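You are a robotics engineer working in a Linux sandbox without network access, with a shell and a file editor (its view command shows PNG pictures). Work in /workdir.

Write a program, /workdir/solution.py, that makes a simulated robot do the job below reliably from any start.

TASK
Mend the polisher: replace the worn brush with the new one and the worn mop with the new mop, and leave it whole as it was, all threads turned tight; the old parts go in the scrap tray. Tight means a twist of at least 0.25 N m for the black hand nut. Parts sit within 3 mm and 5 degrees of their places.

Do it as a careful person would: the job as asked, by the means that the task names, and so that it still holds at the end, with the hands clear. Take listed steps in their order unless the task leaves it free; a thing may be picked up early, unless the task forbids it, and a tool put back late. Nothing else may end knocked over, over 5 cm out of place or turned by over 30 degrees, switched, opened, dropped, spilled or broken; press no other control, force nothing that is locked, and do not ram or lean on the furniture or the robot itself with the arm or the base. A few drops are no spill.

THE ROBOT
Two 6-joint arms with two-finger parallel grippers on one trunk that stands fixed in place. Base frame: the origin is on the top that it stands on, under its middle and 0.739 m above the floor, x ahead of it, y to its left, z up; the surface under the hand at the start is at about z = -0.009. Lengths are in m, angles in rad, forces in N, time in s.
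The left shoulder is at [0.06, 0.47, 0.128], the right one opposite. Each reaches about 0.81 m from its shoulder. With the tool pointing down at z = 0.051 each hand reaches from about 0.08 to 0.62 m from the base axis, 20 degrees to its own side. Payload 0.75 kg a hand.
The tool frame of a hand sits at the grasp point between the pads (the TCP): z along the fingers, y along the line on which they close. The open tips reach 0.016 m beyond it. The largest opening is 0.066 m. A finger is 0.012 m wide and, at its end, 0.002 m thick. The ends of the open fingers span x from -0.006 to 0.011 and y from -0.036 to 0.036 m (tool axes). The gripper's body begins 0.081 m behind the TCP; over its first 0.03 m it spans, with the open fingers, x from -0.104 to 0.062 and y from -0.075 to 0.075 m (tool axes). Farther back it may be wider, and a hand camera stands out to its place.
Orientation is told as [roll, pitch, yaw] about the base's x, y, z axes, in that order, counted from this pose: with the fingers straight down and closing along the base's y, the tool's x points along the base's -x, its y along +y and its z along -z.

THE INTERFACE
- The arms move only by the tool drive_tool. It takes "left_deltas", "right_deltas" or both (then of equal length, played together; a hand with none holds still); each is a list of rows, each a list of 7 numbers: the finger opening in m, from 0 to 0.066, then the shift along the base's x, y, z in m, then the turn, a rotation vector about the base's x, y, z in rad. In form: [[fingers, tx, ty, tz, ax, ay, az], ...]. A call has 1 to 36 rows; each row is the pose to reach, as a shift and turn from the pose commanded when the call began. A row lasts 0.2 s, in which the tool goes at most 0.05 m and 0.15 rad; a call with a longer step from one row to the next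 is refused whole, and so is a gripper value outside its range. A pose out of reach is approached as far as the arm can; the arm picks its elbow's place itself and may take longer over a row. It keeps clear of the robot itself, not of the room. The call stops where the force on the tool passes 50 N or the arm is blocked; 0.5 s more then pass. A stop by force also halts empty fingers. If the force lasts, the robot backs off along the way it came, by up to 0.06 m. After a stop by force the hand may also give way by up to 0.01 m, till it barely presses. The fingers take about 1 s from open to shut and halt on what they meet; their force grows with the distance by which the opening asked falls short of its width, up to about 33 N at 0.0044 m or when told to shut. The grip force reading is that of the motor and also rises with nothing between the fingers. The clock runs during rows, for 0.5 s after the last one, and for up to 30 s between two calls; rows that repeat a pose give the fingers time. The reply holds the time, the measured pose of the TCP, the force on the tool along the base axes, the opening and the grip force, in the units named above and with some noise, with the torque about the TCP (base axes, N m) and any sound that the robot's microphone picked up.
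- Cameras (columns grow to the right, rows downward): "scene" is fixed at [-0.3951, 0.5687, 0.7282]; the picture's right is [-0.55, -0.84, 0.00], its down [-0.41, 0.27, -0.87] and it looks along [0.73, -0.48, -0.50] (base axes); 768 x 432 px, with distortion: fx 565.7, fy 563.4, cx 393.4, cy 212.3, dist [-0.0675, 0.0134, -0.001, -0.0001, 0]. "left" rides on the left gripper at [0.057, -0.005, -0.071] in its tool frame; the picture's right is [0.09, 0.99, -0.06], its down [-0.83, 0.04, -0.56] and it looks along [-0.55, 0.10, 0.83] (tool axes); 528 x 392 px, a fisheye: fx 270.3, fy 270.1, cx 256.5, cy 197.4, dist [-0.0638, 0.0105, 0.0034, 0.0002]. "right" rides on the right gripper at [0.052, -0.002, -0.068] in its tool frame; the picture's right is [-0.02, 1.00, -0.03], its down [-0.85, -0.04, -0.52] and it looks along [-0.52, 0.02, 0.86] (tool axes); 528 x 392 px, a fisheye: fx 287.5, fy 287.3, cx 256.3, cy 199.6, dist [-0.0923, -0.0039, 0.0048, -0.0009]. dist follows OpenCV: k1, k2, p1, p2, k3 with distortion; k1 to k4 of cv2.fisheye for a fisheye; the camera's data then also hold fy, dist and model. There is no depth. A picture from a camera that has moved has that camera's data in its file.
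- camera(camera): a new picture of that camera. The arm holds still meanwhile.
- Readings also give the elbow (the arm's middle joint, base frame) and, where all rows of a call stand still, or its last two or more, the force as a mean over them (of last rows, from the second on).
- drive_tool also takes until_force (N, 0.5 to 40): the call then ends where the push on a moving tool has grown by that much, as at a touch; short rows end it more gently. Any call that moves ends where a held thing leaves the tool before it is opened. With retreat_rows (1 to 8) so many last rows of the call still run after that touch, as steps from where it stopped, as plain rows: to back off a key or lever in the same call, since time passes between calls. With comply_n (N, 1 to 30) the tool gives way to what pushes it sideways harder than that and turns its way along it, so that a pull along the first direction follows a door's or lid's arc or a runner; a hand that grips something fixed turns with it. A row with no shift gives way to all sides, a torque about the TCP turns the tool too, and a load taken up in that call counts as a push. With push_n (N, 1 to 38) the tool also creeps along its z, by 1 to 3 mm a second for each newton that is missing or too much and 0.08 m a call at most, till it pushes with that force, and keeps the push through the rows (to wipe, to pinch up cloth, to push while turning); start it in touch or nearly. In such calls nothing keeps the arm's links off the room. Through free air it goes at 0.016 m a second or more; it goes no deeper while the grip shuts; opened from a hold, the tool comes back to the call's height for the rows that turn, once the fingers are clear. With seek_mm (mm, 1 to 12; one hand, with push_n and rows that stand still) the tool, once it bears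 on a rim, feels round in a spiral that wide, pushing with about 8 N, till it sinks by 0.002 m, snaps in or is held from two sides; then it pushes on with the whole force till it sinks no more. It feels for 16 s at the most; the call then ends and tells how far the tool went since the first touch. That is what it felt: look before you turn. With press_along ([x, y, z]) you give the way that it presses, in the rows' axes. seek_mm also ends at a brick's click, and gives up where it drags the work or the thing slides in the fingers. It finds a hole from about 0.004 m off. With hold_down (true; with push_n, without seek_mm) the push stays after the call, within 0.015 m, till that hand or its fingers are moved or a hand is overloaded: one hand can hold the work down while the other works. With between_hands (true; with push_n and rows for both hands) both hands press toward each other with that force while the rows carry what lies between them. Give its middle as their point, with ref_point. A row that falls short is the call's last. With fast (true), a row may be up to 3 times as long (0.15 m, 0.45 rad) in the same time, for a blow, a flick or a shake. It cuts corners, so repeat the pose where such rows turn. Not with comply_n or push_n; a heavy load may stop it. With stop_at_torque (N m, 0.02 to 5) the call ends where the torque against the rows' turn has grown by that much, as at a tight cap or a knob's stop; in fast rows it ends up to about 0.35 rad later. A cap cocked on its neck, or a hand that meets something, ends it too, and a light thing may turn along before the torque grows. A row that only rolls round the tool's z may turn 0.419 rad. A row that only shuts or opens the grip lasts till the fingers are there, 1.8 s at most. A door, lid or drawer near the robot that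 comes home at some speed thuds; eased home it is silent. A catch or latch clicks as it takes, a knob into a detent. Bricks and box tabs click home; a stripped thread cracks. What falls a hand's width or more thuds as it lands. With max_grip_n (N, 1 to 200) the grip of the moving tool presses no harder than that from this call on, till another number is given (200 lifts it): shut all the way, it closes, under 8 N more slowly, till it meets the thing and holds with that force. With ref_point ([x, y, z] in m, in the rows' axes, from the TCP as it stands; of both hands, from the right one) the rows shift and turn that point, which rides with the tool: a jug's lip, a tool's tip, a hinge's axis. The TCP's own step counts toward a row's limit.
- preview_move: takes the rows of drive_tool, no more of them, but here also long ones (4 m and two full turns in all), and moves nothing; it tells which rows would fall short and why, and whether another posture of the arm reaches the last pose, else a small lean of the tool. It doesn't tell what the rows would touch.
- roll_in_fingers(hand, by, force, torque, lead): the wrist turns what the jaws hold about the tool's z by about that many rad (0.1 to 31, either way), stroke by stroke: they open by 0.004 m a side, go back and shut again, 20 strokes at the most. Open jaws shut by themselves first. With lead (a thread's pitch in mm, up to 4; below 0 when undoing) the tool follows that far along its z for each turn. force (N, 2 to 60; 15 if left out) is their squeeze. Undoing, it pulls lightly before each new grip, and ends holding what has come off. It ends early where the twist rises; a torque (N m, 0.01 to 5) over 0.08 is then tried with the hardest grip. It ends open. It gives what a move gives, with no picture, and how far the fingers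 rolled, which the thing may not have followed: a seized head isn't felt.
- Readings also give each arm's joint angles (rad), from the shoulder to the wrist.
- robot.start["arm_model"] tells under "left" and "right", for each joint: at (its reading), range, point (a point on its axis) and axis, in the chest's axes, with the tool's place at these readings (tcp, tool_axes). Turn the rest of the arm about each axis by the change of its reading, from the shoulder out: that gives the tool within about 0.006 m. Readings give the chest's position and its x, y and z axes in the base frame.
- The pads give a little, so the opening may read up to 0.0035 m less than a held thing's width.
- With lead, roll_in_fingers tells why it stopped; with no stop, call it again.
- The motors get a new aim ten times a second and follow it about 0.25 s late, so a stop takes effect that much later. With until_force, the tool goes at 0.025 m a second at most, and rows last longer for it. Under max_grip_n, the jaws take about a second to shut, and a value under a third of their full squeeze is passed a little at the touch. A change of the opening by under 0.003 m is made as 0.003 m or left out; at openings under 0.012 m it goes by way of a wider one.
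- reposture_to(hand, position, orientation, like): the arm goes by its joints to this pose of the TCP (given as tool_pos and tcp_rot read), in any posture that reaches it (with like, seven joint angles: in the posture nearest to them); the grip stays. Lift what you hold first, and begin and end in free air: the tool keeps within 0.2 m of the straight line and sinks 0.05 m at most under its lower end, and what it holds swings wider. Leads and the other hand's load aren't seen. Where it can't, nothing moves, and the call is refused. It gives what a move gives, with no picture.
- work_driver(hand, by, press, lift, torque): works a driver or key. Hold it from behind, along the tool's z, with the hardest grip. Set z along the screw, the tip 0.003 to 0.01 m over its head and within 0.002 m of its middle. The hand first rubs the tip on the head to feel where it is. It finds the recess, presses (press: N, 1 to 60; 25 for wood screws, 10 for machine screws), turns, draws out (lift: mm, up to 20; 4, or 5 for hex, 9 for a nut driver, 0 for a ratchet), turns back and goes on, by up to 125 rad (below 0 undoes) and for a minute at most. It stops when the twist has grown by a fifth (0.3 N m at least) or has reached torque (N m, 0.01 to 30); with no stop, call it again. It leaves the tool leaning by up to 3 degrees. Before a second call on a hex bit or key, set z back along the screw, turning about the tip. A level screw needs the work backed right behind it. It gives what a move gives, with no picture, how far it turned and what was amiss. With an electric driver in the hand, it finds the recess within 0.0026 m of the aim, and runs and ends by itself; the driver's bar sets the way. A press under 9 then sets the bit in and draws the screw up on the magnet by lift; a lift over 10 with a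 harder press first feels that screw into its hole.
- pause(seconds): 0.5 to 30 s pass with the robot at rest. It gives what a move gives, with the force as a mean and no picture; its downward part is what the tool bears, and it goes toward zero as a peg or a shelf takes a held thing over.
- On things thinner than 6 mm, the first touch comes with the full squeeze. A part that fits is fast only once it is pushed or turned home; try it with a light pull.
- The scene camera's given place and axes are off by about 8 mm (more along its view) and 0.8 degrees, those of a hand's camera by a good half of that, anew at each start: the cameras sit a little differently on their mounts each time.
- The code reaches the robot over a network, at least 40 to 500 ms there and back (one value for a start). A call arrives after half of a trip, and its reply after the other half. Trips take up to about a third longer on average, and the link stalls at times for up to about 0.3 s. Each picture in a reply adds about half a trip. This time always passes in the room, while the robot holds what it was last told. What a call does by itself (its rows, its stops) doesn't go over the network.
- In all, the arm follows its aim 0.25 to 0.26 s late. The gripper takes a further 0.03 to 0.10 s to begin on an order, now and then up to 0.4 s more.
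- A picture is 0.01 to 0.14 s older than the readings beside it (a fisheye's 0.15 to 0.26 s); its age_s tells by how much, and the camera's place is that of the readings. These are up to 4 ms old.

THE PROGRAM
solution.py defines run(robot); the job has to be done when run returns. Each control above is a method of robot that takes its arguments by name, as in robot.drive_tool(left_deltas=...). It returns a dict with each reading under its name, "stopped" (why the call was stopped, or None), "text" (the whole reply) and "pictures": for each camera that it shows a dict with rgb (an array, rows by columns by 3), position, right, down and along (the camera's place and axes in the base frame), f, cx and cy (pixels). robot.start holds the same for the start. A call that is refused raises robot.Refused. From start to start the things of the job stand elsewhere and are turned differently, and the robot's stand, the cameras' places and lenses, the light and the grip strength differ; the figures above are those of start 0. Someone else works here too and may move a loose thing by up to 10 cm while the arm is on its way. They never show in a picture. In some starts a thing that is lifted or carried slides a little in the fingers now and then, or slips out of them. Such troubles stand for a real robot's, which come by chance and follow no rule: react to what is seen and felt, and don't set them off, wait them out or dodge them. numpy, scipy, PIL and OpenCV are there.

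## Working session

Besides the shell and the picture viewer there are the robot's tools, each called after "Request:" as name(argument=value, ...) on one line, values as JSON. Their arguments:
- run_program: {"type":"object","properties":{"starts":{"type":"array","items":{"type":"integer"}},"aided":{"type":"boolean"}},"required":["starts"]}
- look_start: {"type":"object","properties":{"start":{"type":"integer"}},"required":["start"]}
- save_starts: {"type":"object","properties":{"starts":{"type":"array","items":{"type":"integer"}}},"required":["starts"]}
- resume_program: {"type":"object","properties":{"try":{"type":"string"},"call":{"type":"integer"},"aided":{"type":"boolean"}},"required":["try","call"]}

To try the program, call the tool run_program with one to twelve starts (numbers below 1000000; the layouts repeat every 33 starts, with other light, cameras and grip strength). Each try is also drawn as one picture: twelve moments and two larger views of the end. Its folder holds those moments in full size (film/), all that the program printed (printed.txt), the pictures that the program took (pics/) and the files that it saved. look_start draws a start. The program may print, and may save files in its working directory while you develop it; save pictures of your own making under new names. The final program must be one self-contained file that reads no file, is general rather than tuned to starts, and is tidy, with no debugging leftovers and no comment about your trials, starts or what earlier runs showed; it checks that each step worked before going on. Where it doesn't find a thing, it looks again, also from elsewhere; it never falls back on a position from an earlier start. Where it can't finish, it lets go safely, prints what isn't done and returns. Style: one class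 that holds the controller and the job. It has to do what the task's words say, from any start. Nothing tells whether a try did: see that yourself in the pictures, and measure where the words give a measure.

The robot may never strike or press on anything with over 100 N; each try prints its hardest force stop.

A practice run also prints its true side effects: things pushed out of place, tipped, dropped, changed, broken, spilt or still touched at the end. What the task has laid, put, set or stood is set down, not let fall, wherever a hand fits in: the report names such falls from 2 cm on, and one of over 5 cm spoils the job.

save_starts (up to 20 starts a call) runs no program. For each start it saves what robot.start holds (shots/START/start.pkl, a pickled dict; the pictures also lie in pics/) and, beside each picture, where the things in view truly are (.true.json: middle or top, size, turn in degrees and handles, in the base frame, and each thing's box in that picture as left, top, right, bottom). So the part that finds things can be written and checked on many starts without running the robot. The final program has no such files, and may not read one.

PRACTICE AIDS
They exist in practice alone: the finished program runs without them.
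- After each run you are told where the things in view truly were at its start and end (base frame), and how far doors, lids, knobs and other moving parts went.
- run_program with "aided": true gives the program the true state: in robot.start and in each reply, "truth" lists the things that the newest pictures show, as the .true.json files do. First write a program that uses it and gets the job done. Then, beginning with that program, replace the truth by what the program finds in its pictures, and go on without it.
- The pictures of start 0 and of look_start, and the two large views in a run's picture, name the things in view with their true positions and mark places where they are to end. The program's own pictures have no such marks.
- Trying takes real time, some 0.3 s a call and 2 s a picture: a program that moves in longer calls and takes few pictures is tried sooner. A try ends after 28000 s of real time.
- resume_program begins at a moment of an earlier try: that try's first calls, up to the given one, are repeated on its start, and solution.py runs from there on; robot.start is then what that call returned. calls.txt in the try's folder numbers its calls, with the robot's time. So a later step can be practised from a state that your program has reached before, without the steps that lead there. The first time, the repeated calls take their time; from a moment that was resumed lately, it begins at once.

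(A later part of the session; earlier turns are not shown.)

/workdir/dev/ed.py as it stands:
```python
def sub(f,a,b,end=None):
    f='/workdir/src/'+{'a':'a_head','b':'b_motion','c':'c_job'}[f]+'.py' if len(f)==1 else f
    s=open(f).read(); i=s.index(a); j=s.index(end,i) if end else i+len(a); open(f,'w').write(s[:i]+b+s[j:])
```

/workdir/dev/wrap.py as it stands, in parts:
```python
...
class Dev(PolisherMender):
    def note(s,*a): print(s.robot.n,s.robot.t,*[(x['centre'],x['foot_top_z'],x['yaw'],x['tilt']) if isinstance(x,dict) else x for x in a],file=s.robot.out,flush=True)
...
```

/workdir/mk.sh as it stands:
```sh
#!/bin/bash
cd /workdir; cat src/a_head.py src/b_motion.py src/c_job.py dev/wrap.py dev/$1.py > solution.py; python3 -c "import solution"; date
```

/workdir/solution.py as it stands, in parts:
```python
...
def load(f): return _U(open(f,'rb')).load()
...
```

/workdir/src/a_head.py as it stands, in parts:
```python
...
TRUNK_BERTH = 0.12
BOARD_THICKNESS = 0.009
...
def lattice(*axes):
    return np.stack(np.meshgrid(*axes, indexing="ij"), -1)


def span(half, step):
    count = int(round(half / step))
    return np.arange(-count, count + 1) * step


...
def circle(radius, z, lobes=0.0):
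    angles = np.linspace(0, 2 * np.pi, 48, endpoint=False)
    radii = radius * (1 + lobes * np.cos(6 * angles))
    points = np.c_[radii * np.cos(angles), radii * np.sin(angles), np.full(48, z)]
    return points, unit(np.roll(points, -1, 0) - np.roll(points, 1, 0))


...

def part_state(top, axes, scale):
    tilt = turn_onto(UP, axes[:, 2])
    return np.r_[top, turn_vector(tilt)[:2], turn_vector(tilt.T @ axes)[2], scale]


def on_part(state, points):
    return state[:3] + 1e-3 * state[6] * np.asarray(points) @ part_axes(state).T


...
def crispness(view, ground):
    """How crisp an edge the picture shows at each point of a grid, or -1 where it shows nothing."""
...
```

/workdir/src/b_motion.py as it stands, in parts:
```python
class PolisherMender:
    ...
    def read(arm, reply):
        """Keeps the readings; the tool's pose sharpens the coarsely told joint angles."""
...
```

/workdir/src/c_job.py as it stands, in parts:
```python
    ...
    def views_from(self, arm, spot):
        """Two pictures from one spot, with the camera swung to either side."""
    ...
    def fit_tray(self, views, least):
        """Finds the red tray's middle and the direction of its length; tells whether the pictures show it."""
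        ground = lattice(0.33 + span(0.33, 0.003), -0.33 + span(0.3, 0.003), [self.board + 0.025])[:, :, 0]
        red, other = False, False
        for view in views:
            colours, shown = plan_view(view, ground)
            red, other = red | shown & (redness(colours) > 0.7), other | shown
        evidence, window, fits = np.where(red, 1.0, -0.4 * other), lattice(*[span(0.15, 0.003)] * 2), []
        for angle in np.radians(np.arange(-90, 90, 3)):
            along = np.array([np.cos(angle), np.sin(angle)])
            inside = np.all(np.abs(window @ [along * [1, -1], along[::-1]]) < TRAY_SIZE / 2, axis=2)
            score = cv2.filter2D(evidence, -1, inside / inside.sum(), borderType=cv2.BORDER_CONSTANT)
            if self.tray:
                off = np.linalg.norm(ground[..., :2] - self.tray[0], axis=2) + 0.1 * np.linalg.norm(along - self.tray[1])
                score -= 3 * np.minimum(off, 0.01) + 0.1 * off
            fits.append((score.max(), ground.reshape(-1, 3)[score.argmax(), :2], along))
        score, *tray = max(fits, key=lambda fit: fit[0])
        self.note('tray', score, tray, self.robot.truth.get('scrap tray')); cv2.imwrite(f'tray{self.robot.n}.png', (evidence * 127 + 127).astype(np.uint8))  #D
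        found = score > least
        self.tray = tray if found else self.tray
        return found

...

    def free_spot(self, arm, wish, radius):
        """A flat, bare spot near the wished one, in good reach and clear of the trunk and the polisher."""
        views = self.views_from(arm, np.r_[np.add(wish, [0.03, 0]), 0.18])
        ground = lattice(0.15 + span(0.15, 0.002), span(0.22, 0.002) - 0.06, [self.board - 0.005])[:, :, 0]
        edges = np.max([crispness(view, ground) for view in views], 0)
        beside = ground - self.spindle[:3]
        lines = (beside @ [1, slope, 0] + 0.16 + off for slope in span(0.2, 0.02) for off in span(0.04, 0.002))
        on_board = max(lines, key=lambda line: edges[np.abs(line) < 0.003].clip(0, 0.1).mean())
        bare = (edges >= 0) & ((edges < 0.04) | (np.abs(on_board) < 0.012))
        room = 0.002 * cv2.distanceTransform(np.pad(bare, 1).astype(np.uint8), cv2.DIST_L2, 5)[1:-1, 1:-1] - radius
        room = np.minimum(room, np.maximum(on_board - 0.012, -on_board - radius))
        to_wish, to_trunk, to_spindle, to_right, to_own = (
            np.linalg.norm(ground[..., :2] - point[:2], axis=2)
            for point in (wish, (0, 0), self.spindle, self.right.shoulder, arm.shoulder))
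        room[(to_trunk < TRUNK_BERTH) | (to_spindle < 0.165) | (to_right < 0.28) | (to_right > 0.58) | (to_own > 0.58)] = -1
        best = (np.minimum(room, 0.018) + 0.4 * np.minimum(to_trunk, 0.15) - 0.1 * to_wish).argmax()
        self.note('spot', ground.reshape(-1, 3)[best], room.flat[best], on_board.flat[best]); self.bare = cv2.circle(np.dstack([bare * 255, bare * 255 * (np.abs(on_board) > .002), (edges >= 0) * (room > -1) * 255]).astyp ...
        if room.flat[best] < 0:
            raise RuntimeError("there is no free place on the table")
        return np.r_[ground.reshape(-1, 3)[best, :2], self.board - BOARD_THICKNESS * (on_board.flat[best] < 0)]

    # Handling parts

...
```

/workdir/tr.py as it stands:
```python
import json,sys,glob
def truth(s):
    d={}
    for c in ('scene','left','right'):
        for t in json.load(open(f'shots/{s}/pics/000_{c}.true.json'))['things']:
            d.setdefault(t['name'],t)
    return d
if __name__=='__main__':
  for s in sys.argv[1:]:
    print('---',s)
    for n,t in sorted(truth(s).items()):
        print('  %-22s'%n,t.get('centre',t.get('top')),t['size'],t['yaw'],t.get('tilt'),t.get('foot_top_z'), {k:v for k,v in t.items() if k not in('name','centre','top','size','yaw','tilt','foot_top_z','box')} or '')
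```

```bash
cd /workdir && python - <<'E'
from tr import truth
import numpy as np
for s in range(33):
    T=truth(s)
    p=T.get('shoe polisher'); 
    b=[v for k,v in T.items() if 'board' in k or 'mat' in k]
    print(s, p and np.round(p['centre'][:2],3), p and p['yaw'], p and p['size'], [(x['name'],np.round(x.get('centre',x.get('top')),3).tolist(),x['size'],x['yaw']) for x in b])
print(truth(0).keys())
E
```

```text
0 [0.338 0.01 ] -84.0 [0.153, 0.143, 0.211] [('polisher work board', [0.333, 0.002, -0.004], [0.796, 0.268, 0.009], -84.0)]
1 None None None []
2 [ 0.353 -0.103] -95.0 [0.14, 0.131, 0.193] [('polisher work board', [0.344, -0.102, -0.005], [0.756, 0.271, 0.009], -95.0)]
3 [ 0.374 -0.118] -82.0 [0.145, 0.135, 0.2] [('polisher work board', [0.351, -0.097, -0.002], [0.795, 0.268, 0.009], -92.0)]
4 [ 0.361 -0.009] -93.0 [0.141, 0.132, 0.195] [('polisher work board', [0.351, -0.009, 0.0], [0.756, 0.28, 0.009], -93.0)]
5 [ 0.379 -0.05 ] -101.0 [0.141, 0.132, 0.194] [('polisher work board', [0.368, -0.039, 0.001], [0.776, 0.284, 0.009], -85.0)]
6 [ 0.317 -0.058] -91.0 [0.145, 0.135, 0.2] [('polisher work board', [0.304, -0.038, -0.004], [0.749, 0.27, 0.008], -90.0)]
7 None None None []
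8 [ 0.336 -0.003] -88.0 [0.14, 0.131, 0.193] [('polisher work board', [0.326, -0.003, -0.003], [0.77, 0.278, 0.009], -88.0)]
9 [ 0.363 -0.042] -80.0 [0.153, 0.143, 0.211] [('polisher work board', [0.345, -0.05, 0.003], [0.793, 0.284, 0.009], -83.0)]
10 [ 0.358 -0.058] -88.0 [0.142, 0.133, 0.195] [('polisher work board', [0.348, -0.059, 0.001], [0.764, 0.284, 0.009], -88.0)]
11 [ 0.348 -0.065] -92.0 [0.14, 0.131, 0.193] [('polisher work board', [0.338, -0.064, 0.003], [0.8, 0.275, 0.009], -92.0)]
12 None None None []
13 [ 0.357 -0.046] -82.0 [0.148, 0.138, 0.203] [('polisher work board', [0.358, -0.055, 0.001], [0.797, 0.273, 0.009], -87.0)]
14 [ 0.356 -0.103] -94.0 [0.14, 0.131, 0.193] [('polisher work board', [0.347, -0.102, -0.001], [0.766, 0.278, 0.008], -94.0)]
15 [0.335 0.007] -97.0 [0.144, 0.135, 0.199] [('polisher work board', [0.318, -0.014, 0.004], [0.766, 0.282, 0.008], -83.0)]
16 None None None []
17 [0.339 0.018] -66.0 [0.153, 0.143, 0.211] [('polisher work board', [0.324, -0.002, 0.002], [0.797, 0.272, 0.009], -85.0)]
18 [ 0.345 -0.021] -85.0 [0.139, 0.13, 0.192] [('polisher work board', [0.335, -0.021, 0.004], [0.771, 0.272, 0.009], -85.0)]
19 None None None []
20 [ 0.342 -0.009] -85.0 [0.145, 0.136, 0.2] [('polisher work board', [0.325, -0.029, -0.002], [0.755, 0.284, 0.009], -92.0)]
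21 None None None []
22 [ 0.337 -0.038] -99.0 [0.151, 0.141, 0.208] [('polisher work board', [0.315, -0.029, -0.002], [0.784, 0.278, 0.008], -92.0)]
23 [0.345 0.011] -94.0 [0.144, 0.135, 0.199] [('polisher work board', [0.35, 0.018, -0.005], [0.76, 0.289, 0.008], -86.0)]
24 None None None []
25 [ 0.339 -0.034] -87.0 [0.146, 0.136, 0.201] [('polisher work board', [0.329, -0.025, -0.003], [0.77, 0.274, 0.008], -89.0)]
26 [ 0.338 -0.068] -95.0 [0.146, 0.137, 0.201] [('polisher work board', [0.322, -0.054, -0.003], [0.765, 0.281, 0.009], -93.0)]
27 [ 0.303 -0.014] -101.0 [0.154, 0.144, 0.212] [('polisher work board', [0.282, -0.006, 0.002], [0.783, 0.287, 0.008], -92.0)]
28 [ 0.305 -0.037] -87.0 [0.14, 0.13, 0.192] [('polisher work board', [0.296, -0.037, -0.001], [0.748, 0.274, 0.008], -87.0)]
29 [0.348 0.009] -88.0 [0.14, 0.13, 0.192] [('polisher work board', [0.338, 0.009, -0.004], [0.776, 0.285, 0.008], -88.0)]
30 [ 0.332 -0.008] -89.0 [0.14, 0.131, 0.193] [('polisher work board', [0.322, -0.008, -0.003], [0.771, 0.277, 0.009], -89.0)]
31 [ 0.309 -0.035] -92.0 [0.144, 0.134, 0.198] [('polisher work board', [0.29, -0.027, -0.002], [0.753, 0.285, 0.009], -85.0)]
32 None None None []
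dict_keys(['black disc brush', 'new brush', 'new mop', 'steel flange', 'black hand nut', 'worn brush', 'worn mop', 'scrap', 'scrap tray', 'shoe polisher', 'polisher leaflet', 'polisher work board'])
```

```bash
cd /workdir && rm -f /tmp/mock/*; timeout 550 python dev/mock.py 27 >/dev/null; grep spot /tmp/mock/notes.txt | head -4; python - <<'E'
import cv2,glob,numpy as np,pickle,sys
sys.path.insert(0,'/workdir')
from solution import *
fs=sorted(glob.glob('/tmp/mock/bare*.png'),key=lambda f:int(f[14:-4]))[:3]
L=load('/tmp/mock/log.pkl')
V=[v['rgb'][...,::-1] for v in L['views'] if 'free_spot' in v['by']][4:6]
a=np.hstack([cv2.resize(cv2.imread(f),None,fx=1.59,fy=1.59) for f in fs]); b=np.hstack(V)
w=min(a.shape[1],b.shape[1])
cv2.imwrite('/workdir/m1.png',np.vstack([a[:,:w],b[:,:w]]))
E
```

```text
52 64.7 spot [ 0.098  -0.186   0.0019] 0.018008690205832394 -0.043008690205832395
163 223.4 spot [ 0.098  -0.116   0.0019] 0.018025016937032616 -0.04302501693703262
273 373.3 spot [0.152  0.054  0.0019] -0.0038736899530705526 0.0090001506271018
    spot = self.free_spot(arm, HANDOVER, 1e-3 * self.scale * part.radius)
```

View /workdir/m1.png

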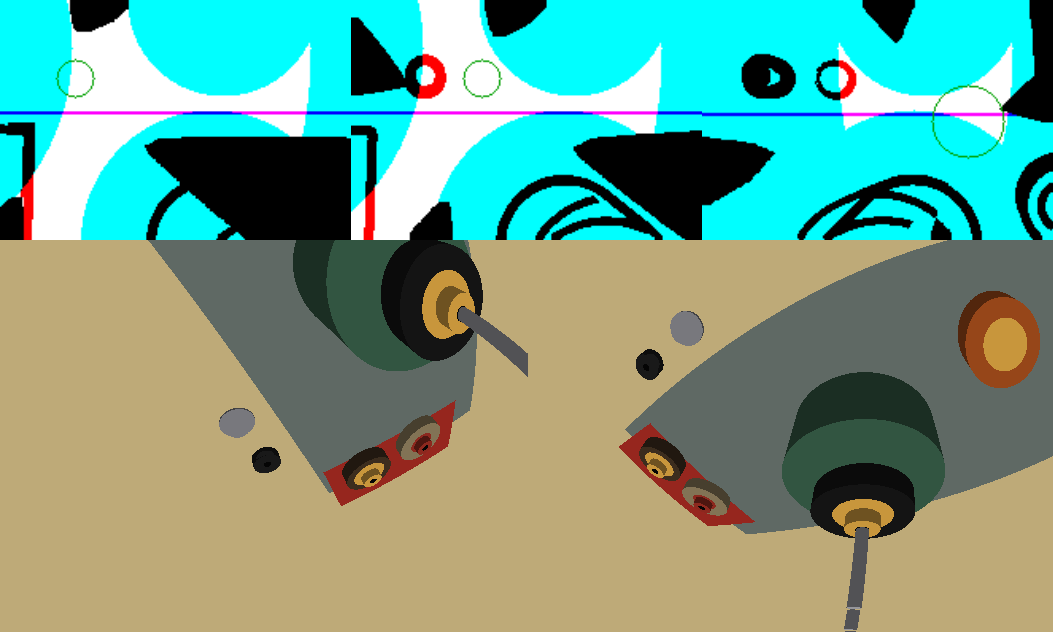

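```bash
cd /workdir && cat dev/ed.py && python - <<'E'
import re
s=open('src/c_job.py').read()
a=s.index('    def free_spot('); b=s.index('    # Handling parts')
new='''    def room_on_table(self, ground, views, radius):
        """For each point of a grid: the room left round a disc that stands there, and whether it is on the board."""
        edges = np.max([crispness(view, ground) for view in views], 0)
        beside = ground - self.spindle[:3]
        lines = (beside @ [1, slope, 0] + 0.16 + off for slope in span(0.2, 0.02) for off in span(0.04, 0.002))
        on_board = max(lines, key=lambda line: edges[np.abs(line) < 0.003].clip(0, 0.1).mean())
        bare = (edges >= 0) & ((edges < 0.04) | (np.abs(on_board) < 0.012))
        self.bare = np.dstack([bare * 255, bare * 255 * (np.abs(on_board) > .002), (edges >= 0) * 255]).astype(np.uint8)  #D
        room = 0.002 * cv2.distanceTransform(np.pad(bare, 1).astype(np.uint8), cv2.DIST_L2, 5)[1:-1, 1:-1] - radius
        return np.minimum(room, np.maximum(on_board - 0.012, -on_board - radius)), on_board > 0

    def free_spot(self, arm, wish, radius):
        """A flat, bare spot near the wished one, in good reach and clear of the trunk and the polisher."""
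        ground = lattice(0.15 + span(0.15, 0.002), span(0.24, 0.002) - 0.04, [self.board - 0.005])[:, :, 0]
        to_wish, to_trunk, to_spindle, to_right, to_own = (
            np.linalg.norm(ground[..., :2] - point[:2], axis=2)
            for point in (wish, (0, 0), self.spindle, self.right.shoulder, arm.shoulder))
        handy = (to_trunk > TRUNK_BERTH) & (to_spindle > 0.165) & (to_right > 0.28)
        handy &= np.maximum(to_right, to_own) < 0.58
        views = []
        for ahead, aside in [(0.03, 0.05), (0.01, 0.11), (0.04, 0.0)]:
            views += self.views_from(arm, np.r_[wish, 0.18] + [ahead, aside * np.sign(arm.shoulder[1]), 0])
            room, on_board = self.room_on_table(ground, views, radius)
            room[~handy] = -1
            best = (np.minimum(room, 0.018) + 0.4 * np.minimum(to_trunk, 0.15) - 0.1 * to_wish + (room > 0)).argmax()
            self.note('spot', ground.reshape(-1, 3)[best], room.flat[best], on_board.flat[best]); self.bare[..., 2] *= handy; cv2.circle(self.bare, tuple(map(int, np.unravel_index(best, room.shape)[::-1])), int(radius / .002), (0, 160, 0), 1); cv2.imwrite(f'bare{self.robot.n}.png', self.bare)  #D
            if room.flat[best] > 0:
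                return np.r_[ground.reshape(-1, 3)[best, :2], self.board - BOARD_THICKNESS * ~on_board.flat[best]]
        raise RuntimeError("there is no free place on the table")

'''
open('src/c_job.py','w').write(s[:a]+new+s[b:])
E
./mk.sh x7; (timeout 280 python dev/mock.py 27 31 16 | uniq) 
```

```text
def sub(f,a,b,end=None):
    f='/workdir/src/'+{'a':'a_head','b':'b_motion','c':'c_job'}[f]+'.py' if len(f)==1 else f
    s=open(f).read(); i=s.index(a); j=s.index(end,i) if end else i+len(a); open(f,'w').write(s[:i]+b+s[j:])
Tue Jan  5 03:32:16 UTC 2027
The polisher is mended.
27 t 822 pics 113 elbow -0.490 on: ['flange', 'hand nut', 'new brush', 'new mop'] rise 0.0 cpu 47
The polisher is mended.
31 t 805 pics 113 elbow -0.490 on: ['flange', 'hand nut', 'new brush', 'new mop'] rise 0.0 cpu 43
The polisher is mended.
16 t 818 pics 113 elbow -0.490 on: ['flange', 'hand nut', 'new brush', 'new mop'] rise 0.0 cpu 43
```

```bash
cd /workdir && grep -n part_state src/*.py dev/*.py | head; python - <<'E'
import sys; sys.path.insert(0,'dev')
from ed import sub
sub('a','def part_state(','','def on_part(')
sub('c','''                off = np.linalg.norm(ground[..., :2] - self.tray[0], axis=2) + 0.1 * np.linalg.norm(along - self.tray[1])
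''','''                off = np.linalg.norm(ground[..., :2] - self.tray[0], axis=2)
                off += 0.1 * np.linalg.norm(along - self.tray[1])
''')
s=open('src/b_motion.py').read()
if not s.endswith('\n\n'): open('src/b_motion.py','w').write(s+'\n')
E
cat src/*.py | grep -v '#D$' | awk 'length>120' ; ./mk.sh x7
```

```text
src/a_head.py:275:def part_state(top, axes, scale):
dev/inh.py:10:    p,R=m.pose(arm); ims.append(draw(v,[(arm.held.part,part_state(p+R@arm.held.top,R@arm.held.axes,m.scale))],3,200))
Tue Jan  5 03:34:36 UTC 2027
```

Request:
run_program(starts=[15,27,31,28,16,18,19,20], aided=true)

```text
start 15: the program ran to its end; ended at 1074 s after 791 calls; force stops 0; side effects: none; picture: runs/026_start15/film.png
truly, at the start (base frame, m): black disc brush middle [0.335, 0.007, 0.104], turned -97.0 degrees; new brush middle [0.196, 0.148, 0.025], turned -17.0 degrees; new mop middle [0.144, 0.274, 0.022], turned 86.0 degrees; steel flange middle [0.335, 0.007, 0.187], turned -97.0 degrees; black hand nut middle [0.335, 0.007, 0.203], turned 4.0 degrees; worn brush middle [0.335, 0.007, 0.136], turned -97.0 degrees; worn mop middle [0.335, 0.007, 0.167], turned -97.0 degrees; scrap top [0.353, -0.309, 0.012], turned 97.0 degrees; shoe polisher middle [0.335, 0.007, 0.108], turned -97.0 degrees; scrap tray middle [0.353, -0.309, 0.022], turned 97.0 degrees; polisher work board middle [0.318, -0.014, 0.004], turned -83.0 degrees; polisher leaflet middle [0.545, 0.312, 0.133], turned -82.0 degrees
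truly, at the end (base frame, m): black disc brush middle [0.335, 0.008, 0.104], turned -97.0 degrees; new brush middle [0.335, 0.009, 0.136], turned -35.0 degrees; new mop middle [0.335, 0.008, 0.167], turned 63.0 degrees; steel flange middle [0.335, 0.009, 0.187], turned -98.0 degrees; black hand nut middle [0.335, 0.008, 0.202], turned -21.0 degrees; worn brush middle [0.299, -0.304, 0.029], turned -110.0 degrees; worn mop middle [0.408, -0.31, 0.027], turned -133.0 degrees; scrap top [0.353, -0.308, 0.012], turned 97.0 degrees; scrap tray middle [0.353, -0.308, 0.022], turned 97.0 degrees; polisher leaflet middle [0.545, 0.312, 0.133], turned -82.0 degrees
The polisher is mended.

start 27: the program ran to its end; ended at 1060 s after 722 calls; force stops 0; side effects: none; picture: runs/026_start27/film.png
truly, at the start (base frame, m): black disc brush middle [0.303, -0.014, 0.108], turned -101.0 degrees; new brush middle [0.242, 0.165, 0.024], turned 56.0 degrees; new mop middle [0.297, 0.4, 0.017], turned -111.0 degrees; steel flange middle [0.303, -0.014, 0.198], turned -101.0 degrees; black hand nut middle [0.303, -0.014, 0.214], turned -101.0 degrees; worn brush middle [0.303, -0.014, 0.143], turned -101.0 degrees; worn mop middle [0.303, -0.014, 0.176], turned -101.0 degrees; scrap top [0.273, -0.309, 0.01], turned 88.0 degrees; scrap tray middle [0.273, -0.309, 0.02], turned 88.0 degrees; shoe polisher middle [0.303, -0.014, 0.113], turned -101.0 degrees; polisher leaflet middle [0.555, 0.283, 0.131], turned -91.0 degrees; polisher work board middle [0.282, -0.006, 0.002], turned -92.0 degrees
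truly, at the end (base frame, m): black disc brush middle [0.303, -0.014, 0.108], turned -101.0 degrees; new brush middle [0.304, -0.014, 0.143], turned 21.0 degrees; new mop middle [0.303, -0.014, 0.175], turned 174.0 degrees; steel flange middle [0.303, -0.014, 0.198], turned -95.0 degrees; black hand nut middle [0.303, -0.014, 0.214], turned -76.0 degrees; worn brush middle [0.212, -0.31, 0.028], turned -11.0 degrees; worn mop middle [0.321, -0.308, 0.026], turned -127.0 degrees; scrap top [0.274, -0.309, 0.01], turned 88.0 degrees; scrap tray middle [0.274, -0.309, 0.02], turned 88.0 degrees; polisher leaflet middle [0.555, 0.283, 0.131], turned -91.0 degrees; shoe polisher middle [0.303, -0.014, 0.113], turned -101.0 degrees
Trouble: the new brush slipped out of the fingers.
Trouble: the fingers didn't get the hand nut.
The polisher is mended.

start 31: the program ran to its end; ended at 973 s after 640 calls; force stops 0; side effects: none; picture: runs/026_start31/film.png
truly, at the start (base frame, m): black disc brush middle [0.309, -0.035, 0.097], turned -92.0 degrees; new brush middle [0.167, 0.271, 0.018], turned 158.0 degrees; new mop middle [0.273, 0.424, 0.008], turned 21.0 degrees; steel flange middle [0.309, -0.035, 0.18], turned -92.0 degrees; black hand nut middle [0.309, -0.035, 0.197], turned -19.0 degrees; worn brush middle [0.309, -0.035, 0.13], turned -92.0 degrees; worn mop middle [0.309, -0.035, 0.16], turned -92.0 degrees; scrap top [0.324, -0.317, 0.006], turned -85.0 degrees; scrap tray middle [0.324, -0.317, 0.016], turned -85.0 degrees; polisher leaflet middle [0.518, 0.33, 0.126], turned -87.0 degrees; shoe polisher middle [0.309, -0.035, 0.101], turned -92.0 degrees; polisher work board middle [0.29, -0.027, -0.002], turned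 -85.0 degrees
truly, at the end (base frame, m): black disc brush middle [0.309, -0.035, 0.097], turned -92.0 degrees; new brush middle [0.309, -0.035, 0.13], turned 127.0 degrees; new mop middle [0.309, -0.035, 0.16], turned -58.0 degrees; steel flange middle [0.309, -0.035, 0.18], turned -96.0 degrees; black hand nut middle [0.309, -0.035, 0.195], turned -71.0 degrees; worn brush middle [0.275, -0.324, 0.022], turned -120.0 degrees; worn mop middle [0.381, -0.313, 0.02], turned -129.0 degrees; scrap top [0.32, -0.317, 0.006], turned -85.0 degrees; scrap tray middle [0.32, -0.317, 0.016], turned -85.0 degrees; polisher leaflet middle [0.518, 0.33, 0.126], turned -87.0 degrees; shoe polisher middle [0.309, -0.035, 0.101], turned -92.0 degrees
The polisher is mended.

start 28: the program ran to its end; ended at 889 s after 643 calls; force stops 0; side effects: none; picture: runs/026_start28/film.png
truly, at the start (base frame, m): black disc brush middle [0.305, -0.037, 0.095], turned -87.0 degrees; new brush middle [0.188, 0.149, 0.019], turned -159.0 degrees; new mop middle [0.198, 0.275, 0.017], turned -54.0 degrees; steel flange middle [0.305, -0.037, 0.176], turned -87.0 degrees; black hand nut middle [0.305, -0.037, 0.191], turned 87.0 degrees; worn brush middle [0.305, -0.037, 0.127], turned -87.0 degrees; worn mop middle [0.305, -0.037, 0.156], turned -87.0 degrees; scrap top [0.311, -0.327, 0.007], turned 93.0 degrees; scrap tray middle [0.311, -0.327, 0.017], turned 93.0 degrees; shoe polisher middle [0.305, -0.037, 0.099], turned -87.0 degrees; polisher work board middle [0.296, -0.037, -0.001], turned -87.0 degrees; polisher leaflet middle [0.538, 0.326, 0.127], turned -88.0 degrees
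truly, at the end (base frame, m): black disc brush middle [0.306, -0.037, 0.095], turned -87.0 degrees; new brush middle [0.306, -0.037, 0.127], turned 160.0 degrees; new mop middle [0.306, -0.037, 0.156], turned -89.0 degrees; steel flange middle [0.306, -0.037, 0.176], turned -93.0 degrees; black hand nut middle [0.305, -0.037, 0.191], turned -91.0 degrees; worn brush middle [0.241, -0.336, 0.023], turned -10.0 degrees; worn mop middle [0.37, -0.318, 0.021], turned -123.0 degrees; scrap top [0.312, -0.327, 0.007], turned 93.0 degrees; scrap tray middle [0.312, -0.327, 0.017], turned 93.0 degrees; polisher leaflet middle [0.538, 0.326, 0.127], turned -88.0 degrees; shoe polisher middle [0.305, -0.037, 0.099], turned -87.0 degrees
The polisher is mended.

start 16: the program ran to its end; ended at 1614 s after 1194 calls; force stops 0; side effects: none; picture: runs/026_start16/film.png
truly, at the start (base frame, m): black disc brush middle [0.319, -0.024, 0.094], turned -88.0 degrees; new brush middle [0.247, 0.107, 0.015], turned 71.0 degrees; new mop middle [0.324, 0.426, 0.005], turned 5.0 degrees; steel flange middle [0.319, -0.024, 0.177], turned -88.0 degrees; black hand nut middle [0.319, -0.024, 0.193], turned -108.0 degrees; worn brush middle [0.319, -0.024, 0.126], turned -88.0 degrees; worn mop middle [0.319, -0.024, 0.157], turned -88.0 degrees; scrap top [0.336, -0.324, 0.003], turned 95.0 degrees; scrap tray middle [0.336, -0.324, 0.014], turned 95.0 degrees; polisher leaflet middle [0.552, 0.315, 0.123], turned -86.0 degrees
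truly, at the end (base frame, m): black disc brush middle [0.318, -0.025, 0.094], turned -89.0 degrees; new brush middle [0.317, -0.025, 0.126], turned 21.0 degrees; new mop middle [0.317, -0.025, 0.156], turned -76.0 degrees; steel flange middle [0.317, -0.025, 0.177], turned -93.0 degrees; black hand nut middle [0.317, -0.025, 0.191], turned -105.0 degrees; worn brush middle [0.29, -0.335, 0.02], turned -127.0 degrees; worn mop middle [0.39, -0.318, 0.018], turned -123.0 degrees; scrap top [0.335, -0.325, 0.003], turned 95.0 degrees; scrap tray middle [0.335, -0.325, 0.014], turned 95.0 degrees; polisher leaflet middle [0.552, 0.315, 0.123], turned -86.0 degrees; shoe polisher middle [0.317, -0.025, 0.098], turned -88.0 degrees
Trouble: the nut doesn't get tight.
Trouble: the nut doesn't get tight.
Trouble: the nut doesn't get tight.
The polisher is mended.

start 18: the program ran to its end; ended at 1010 s after 771 calls; force stops 0; side effects: none; picture: runs/026_start18/film.png
truly, at the start (base frame, m): black disc brush middle [0.345, -0.021, 0.101], turned -85.0 degrees; new brush middle [0.253, 0.156, 0.025], turned 35.0 degrees; new mop middle [0.398, 0.336, 0.023], turned -168.0 degrees; steel flange middle [0.345, -0.021, 0.181], turned -85.0 degrees; black hand nut middle [0.345, -0.021, 0.197], turned -160.0 degrees; worn brush middle [0.345, -0.021, 0.132], turned -85.0 degrees; worn mop middle [0.345, -0.021, 0.161], turned -85.0 degrees; scrap top [0.357, -0.333, 0.012], turned 97.0 degrees; shoe polisher middle [0.345, -0.021, 0.105], turned -85.0 degrees; polisher work board middle [0.335, -0.021, 0.004], turned -85.0 degrees; scrap tray middle [0.357, -0.333, 0.022], turned 97.0 degrees
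truly, at the end (base frame, m): black disc brush middle [0.346, -0.02, 0.101], turned -85.0 degrees; new brush middle [0.345, -0.02, 0.132], turned -11.0 degrees; new mop middle [0.345, -0.02, 0.161], turned 109.0 degrees; steel flange middle [0.345, -0.02, 0.181], turned -89.0 degrees; black hand nut middle [0.345, -0.02, 0.196], turned 38.0 degrees; worn brush middle [0.314, -0.337, 0.028], turned -115.0 degrees; worn mop middle [0.417, -0.329, 0.026], turned -121.0 degrees; scrap top [0.357, -0.333, 0.012], turned 97.0 degrees; scrap tray middle [0.357, -0.333, 0.022], turned 97.0 degrees; polisher leaflet middle [0.571, 0.348, 0.133], turned -84.0 degrees; shoe polisher middle [0.345, -0.02, 0.105], turned -85.0 degrees
The polisher is mended.

start 19: the program ran to its end; ended at 941 s after 702 calls; force stops 0; side effects: none; picture: runs/026_start19/film.png
truly, at the start (base frame, m): black disc brush middle [0.374, -0.039, 0.099], turned -78.0 degrees; new brush middle [0.326, 0.146, 0.021], turned -169.0 degrees; new mop middle [0.169, 0.26, 0.014], turned 150.0 degrees; steel flange middle [0.374, -0.039, 0.182], turned -78.0 degrees; black hand nut middle [0.374, -0.039, 0.198], turned 145.0 degrees; worn brush middle [0.374, -0.039, 0.131], turned -78.0 degrees; worn mop middle [0.374, -0.039, 0.162], turned -78.0 degrees; scrap top [0.386, -0.323, 0.009], turned 100.0 degrees; scrap tray middle [0.386, -0.323, 0.02], turned 100.0 degrees; polisher leaflet middle [0.594, 0.274, 0.129], turned -84.0 degrees
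truly, at the end (base frame, m): black disc brush middle [0.374, -0.039, 0.099], turned -78.0 degrees; new brush middle [0.374, -0.039, 0.131], turned 132.0 degrees; new mop middle [0.374, -0.039, 0.161], turned 106.0 degrees; steel flange middle [0.374, -0.039, 0.182], turned -78.0 degrees; black hand nut middle [0.374, -0.039, 0.197], turned 20.0 degrees; worn brush middle [0.352, -0.329, 0.025], turned -105.0 degrees; worn mop middle [0.434, -0.316, 0.023], turned -110.0 degrees; scrap top [0.386, -0.323, 0.009], turned 100.0 degrees; scrap tray middle [0.386, -0.323, 0.02], turned 100.0 degrees; polisher leaflet middle [0.594, 0.274, 0.129], turned -84.0 degrees; shoe polisher middle [0.374, -0.039, 0.103], turned -78.0 degrees
The polisher is mended.

start 20: the program ran to its end; ended at 1051 s after 723 calls; force stops 0; side effects: none; picture: runs/026_start20/film.png
truly, at the start (base frame, m): black disc brush middle [0.342, -0.009, 0.098], turned -85.0 degrees; new brush middle [0.296, 0.192, 0.018], turned 20.0 degrees; new mop middle [0.214, 0.346, 0.016], turned -26.0 degrees; steel flange middle [0.342, -0.009, 0.182], turned -85.0 degrees; black hand nut middle [0.342, -0.009, 0.197], turned -85.0 degrees; worn brush middle [0.342, -0.009, 0.131], turned -85.0 degrees; worn mop middle [0.342, -0.009, 0.162], turned -85.0 degrees; scrap top [0.301, -0.313, 0.006], turned -84.0 degrees; scrap tray middle [0.301, -0.313, 0.017], turned -84.0 degrees; shoe polisher middle [0.342, -0.009, 0.102], turned -85.0 degrees; polisher work board middle [0.325, -0.029, -0.002], turned -92.0 degrees; polisher leaflet middle [0.594, 0.213, 0.126], turned -91.0 degrees
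truly, at the end (base frame, m): black disc brush middle [0.343, -0.009, 0.098], turned -85.0 degrees; new brush middle [0.342, -0.009, 0.131], turned -40.0 degrees; new mop middle [0.342, -0.009, 0.161], turned -93.0 degrees; steel flange middle [0.343, -0.009, 0.182], turned -101.0 degrees; black hand nut middle [0.342, -0.009, 0.197], turned -20.0 degrees; worn brush middle [0.251, -0.304, 0.023], turned -49.0 degrees; worn mop middle [0.35, -0.324, 0.021], turned -118.0 degrees; scrap top [0.3, -0.313, 0.006], turned -84.0 degrees; scrap tray middle [0.3, -0.313, 0.017], turned -84.0 degrees; polisher leaflet middle [0.594, 0.213, 0.126], turned -91.0 degrees
The polisher is mended.
```

```bash
cd /workdir; cat dev/tw.sh; sh dev/tw.sh 026_start15 026_start27 026_start31 026_start28 026_start16 026_start18 026_start19 026_start20 2>&1 | cut -c1-2400
```

```text
#!/bin/bash
for r in "$@"; do echo -n "$r: "; grep -E " (tighten|more) " /workdir/runs/$r/notes.txt | awk '{if($1!=p+1) printf " | %s %s yaw%d:",$1,substr($3,1,1),$(NF-1); p=$1; printf " %d",$5*100+.5; y=$(NF-1); pol=$11} END{print " -> yaw",y,"pol",pol}'; done
026_start15:  | 740 t yaw-6: 17 31 32 30 36 34 37 40 41 36 46 46 44 50 | 763 t yaw-19: 15 18 25 31 34 46 47 53 56 -> yaw -21.0 pol -97.0
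026_start27:  | 677 t yaw-68: 12 28 35 39 45 31 34 37 42 38 31 27 29 13 | 697 t yaw-73: 23 43 51 52 52 56 -> yaw -76.0 pol -101.0
026_start31:  | 596 t yaw-58: 14 27 30 32 37 36 38 40 41 43 47 50 48 55 | 617 t yaw-70: 16 40 56 59 -> yaw -71.0 pol -92.0
026_start28:  | 591 t yaw-77: 20 24 26 27 35 31 35 38 39 42 39 46 48 51 | 613 t yaw-89: 10 14 5 16 21 32 35 41 45 49 56 -> yaw -91.0 pol -87.0
026_start16:  | 646 t yaw-87: 12 20 21 20 31 26 21 32 27 30 28 30 38 38 | 666 t yaw-97: 14 16 14 7 11 -8 -3 7 14 16 21 29 36 32 | 689 t yaw-98: 13 8 10 16 4 5 13 2 -7 -5 0 8 19 23 | 711 t yaw-98: 14 15 12 16 8 11 17 10 -4 -2 2 12 12 20 | 733 t yaw-98: 17 16 23 20 12 6 5 12 0 -6 -1 9 16 26 | 791 t yaw-98: 23 28 21 17 17 11 15 10 3 13 10 17 21 31 | 813 t yaw-99: 21 25 21 17 20 16 10 8 5 4 8 18 23 33 | 835 t yaw-99: 20 24 24 26 30 18 13 11 13 4 5 16 19 28 | 857 t yaw-100: 28 28 22 23 22 20 13 14 13 4 3 8 15 12 | 878 t yaw-100: 27 28 28 24 24 30 15 12 20 9 6 6 9 17 | 941 t yaw-100: 24 30 28 21 24 20 16 15 19 13 5 3 11 18 | 961 t yaw-101: 14 28 25 26 26 23 28 23 17 20 13 6 6 10 | 983 t yaw-101: 11 30 30 26 25 19 14 12 20 19 15 2 4 9 | 1005 t yaw-102: 15 27 26 24 24 20 14 21 16 18 10 10 0 5 | 1026 t yaw-102: 8 32 25 25 28 25 14 20 13 11 10 10 4 1 | 1092 t yaw-102: 22 37 36 30 30 32 24 24 20 13 16 8 2 3 | 1114 t yaw-103: 11 32 39 28 30 33 24 25 21 16 13 15 6 5 | 1138 t yaw-103: 21 41 34 36 35 31 26 22 21 21 13 14 15 12 | 1161 t yaw-104: 16 26 40 36 29 29 25 25 21 15 19 20 17 24 -> yaw -105.0 pol -88.0
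026_start18:  | 727 t yaw48: 16 25 34 31 32 39 40 36 40 39 40 40 34 36 | 747 t yaw40: 15 27 45 53 53 -> yaw 38.0 pol -85.0
026_start19:  | 657 t yaw31: 12 25 29 30 35 35 39 42 39 44 48 41 43 47 | 678 t yaw22: 15 30 49 52 55 -> yaw 20.0 pol -78.0
026_start20:  | 673 t yaw-7: 24 31 32 38 34 37 40 40 41 45 46 50 51 54 | 694 t yaw-19: 12 0 9 17 13 26 32 48 51 55 -> yaw -20.0 pol -85.0
```

```bash
cd /workdir && grep -n -B8 -A3 "TROUBLE" runs/026_start27/notes.txt | grep -v '^\S*  ' | cut -c1-260
```

```text
69-278 415.3 lying worn brush [ 0.2139 -0.3074  0.0464 -0.     -0.    ] [0.6233] [0.] ([0.212, -0.31, 0.028], [0.01, 0.045], -11.0, 0)
70-278 415.3 CHECKPOINT remove ['worn brush'] 03:52:24
71-285 426.2 spot [0.168  0.084  0.0025] 0.005717878018313239 True
72-291 434.2 lying new brush [0.25   0.1677 0.0462 0.     0.    ] [0.777] [0.4842] ([0.242, 0.165, 0.024], [0.007, 0.042], 56.0, 0)
73-297 449.1 lying new brush [ 0.2495  0.1663  0.0459  0.     -0.    ] [0.7368] [0.4613] ([0.242, 0.165, 0.024], [0.007, 0.042], 56.0, 0)
74-302 455.9 grasp p [0.2492 0.1662 0.051 ] e [-0.6  0.2  0.3] [0.3 0.3 0.3] F [0.1 0.9 5.8] T [0.29 0.19 0.03] gap 0.046 [0.242, 0.165, 0.024] [0.007, 0.042] 56.0 0
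75-305 458.4 inhand new brush [-0.5  0.  -0.1 -0.  -0.  -2.6] [0.5581] ([0.241, 0.166, 0.033], [0.015, 0.051], 55.0, 0)
76-306 462.1 STOP stopped in row 11 (left hand): the held thing left the tool; the commanded pose is now the measured one ['drive', 'follow', 'follow', 'route', 'travel', 'set_down']
77:306 462.1 TROUBLE the new brush slipped out of the fingers
78-Traceback (most recent call last):
--
170-483 706.3 lower 13.1 [-1.   0.5] p [ 0.301  -0.0117  0.2251] F [ 9.  17.5  5.2] T [-0.16  0.11  0.04] gap 0.0258 [0.303, -0.014, 0.211] [0.205, 0.217] -95.0 0
171-484 707.4 lower 9.1 [-1.   0.4] p [ 0.301  -0.0117  0.221 ] F [10.  20.2  6. ] T [-0.26  0.14  0.01] gap 0.0258 [0.303, -0.014, 0.207] [0.201, 0.213] -95.0 0
172-485 708.9 lower 1.1 [-0.   0.5] p [ 0.3019 -0.0116  0.2131] F [ 9.5 17.1  4.4] T [-0.27  0.08 -0.04] gap 0.0258 [0.303, -0.014, 0.199] [0.193, 0.205] -95.0 0
173-486 709.9 lower -0.1 [-0.   0.6] p [ 0.3019 -0.0116  0.2119] F [10.1 17.8  6.4] T [-0.27  0.12 -0.03] gap 0.0258 [0.303, -0.014, 0.198] [0.192, 0.204] -95.0 0
174-495 720.5 stack [ 0.302  -0.0117  0.2191  1.0269] [(3, 0.46, 0.0), (4, 0.61, 0.0)] rise nan
175-495 720.5 CHECKPOINT mount ['flange'] 04:01:19
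176-501 729.6 lying hand nut [ 0.0882 -0.1825  0.019   0.     -0.    ] [0.7177] [-0.0704] ([0.088, -0.184, 0.008], [-0.002, 0.018], 10.0, 0)
177-506 736.9 grasp p [ 0.0882 -0.1801  0.0185] e [-0.3  0.1  0.5] [ 0.7 -0.1 -0.1] F [-0.3  0.7  4.1] T [-0.3  -0.04  0.02] gap 0.0498 [0.068, -0.123, 0.008] [-0.002, 0.018] 8.0 0
178:507 738.4 TROUBLE the fingers didn't get the hand nut
179-Traceback (most recent call last):
```

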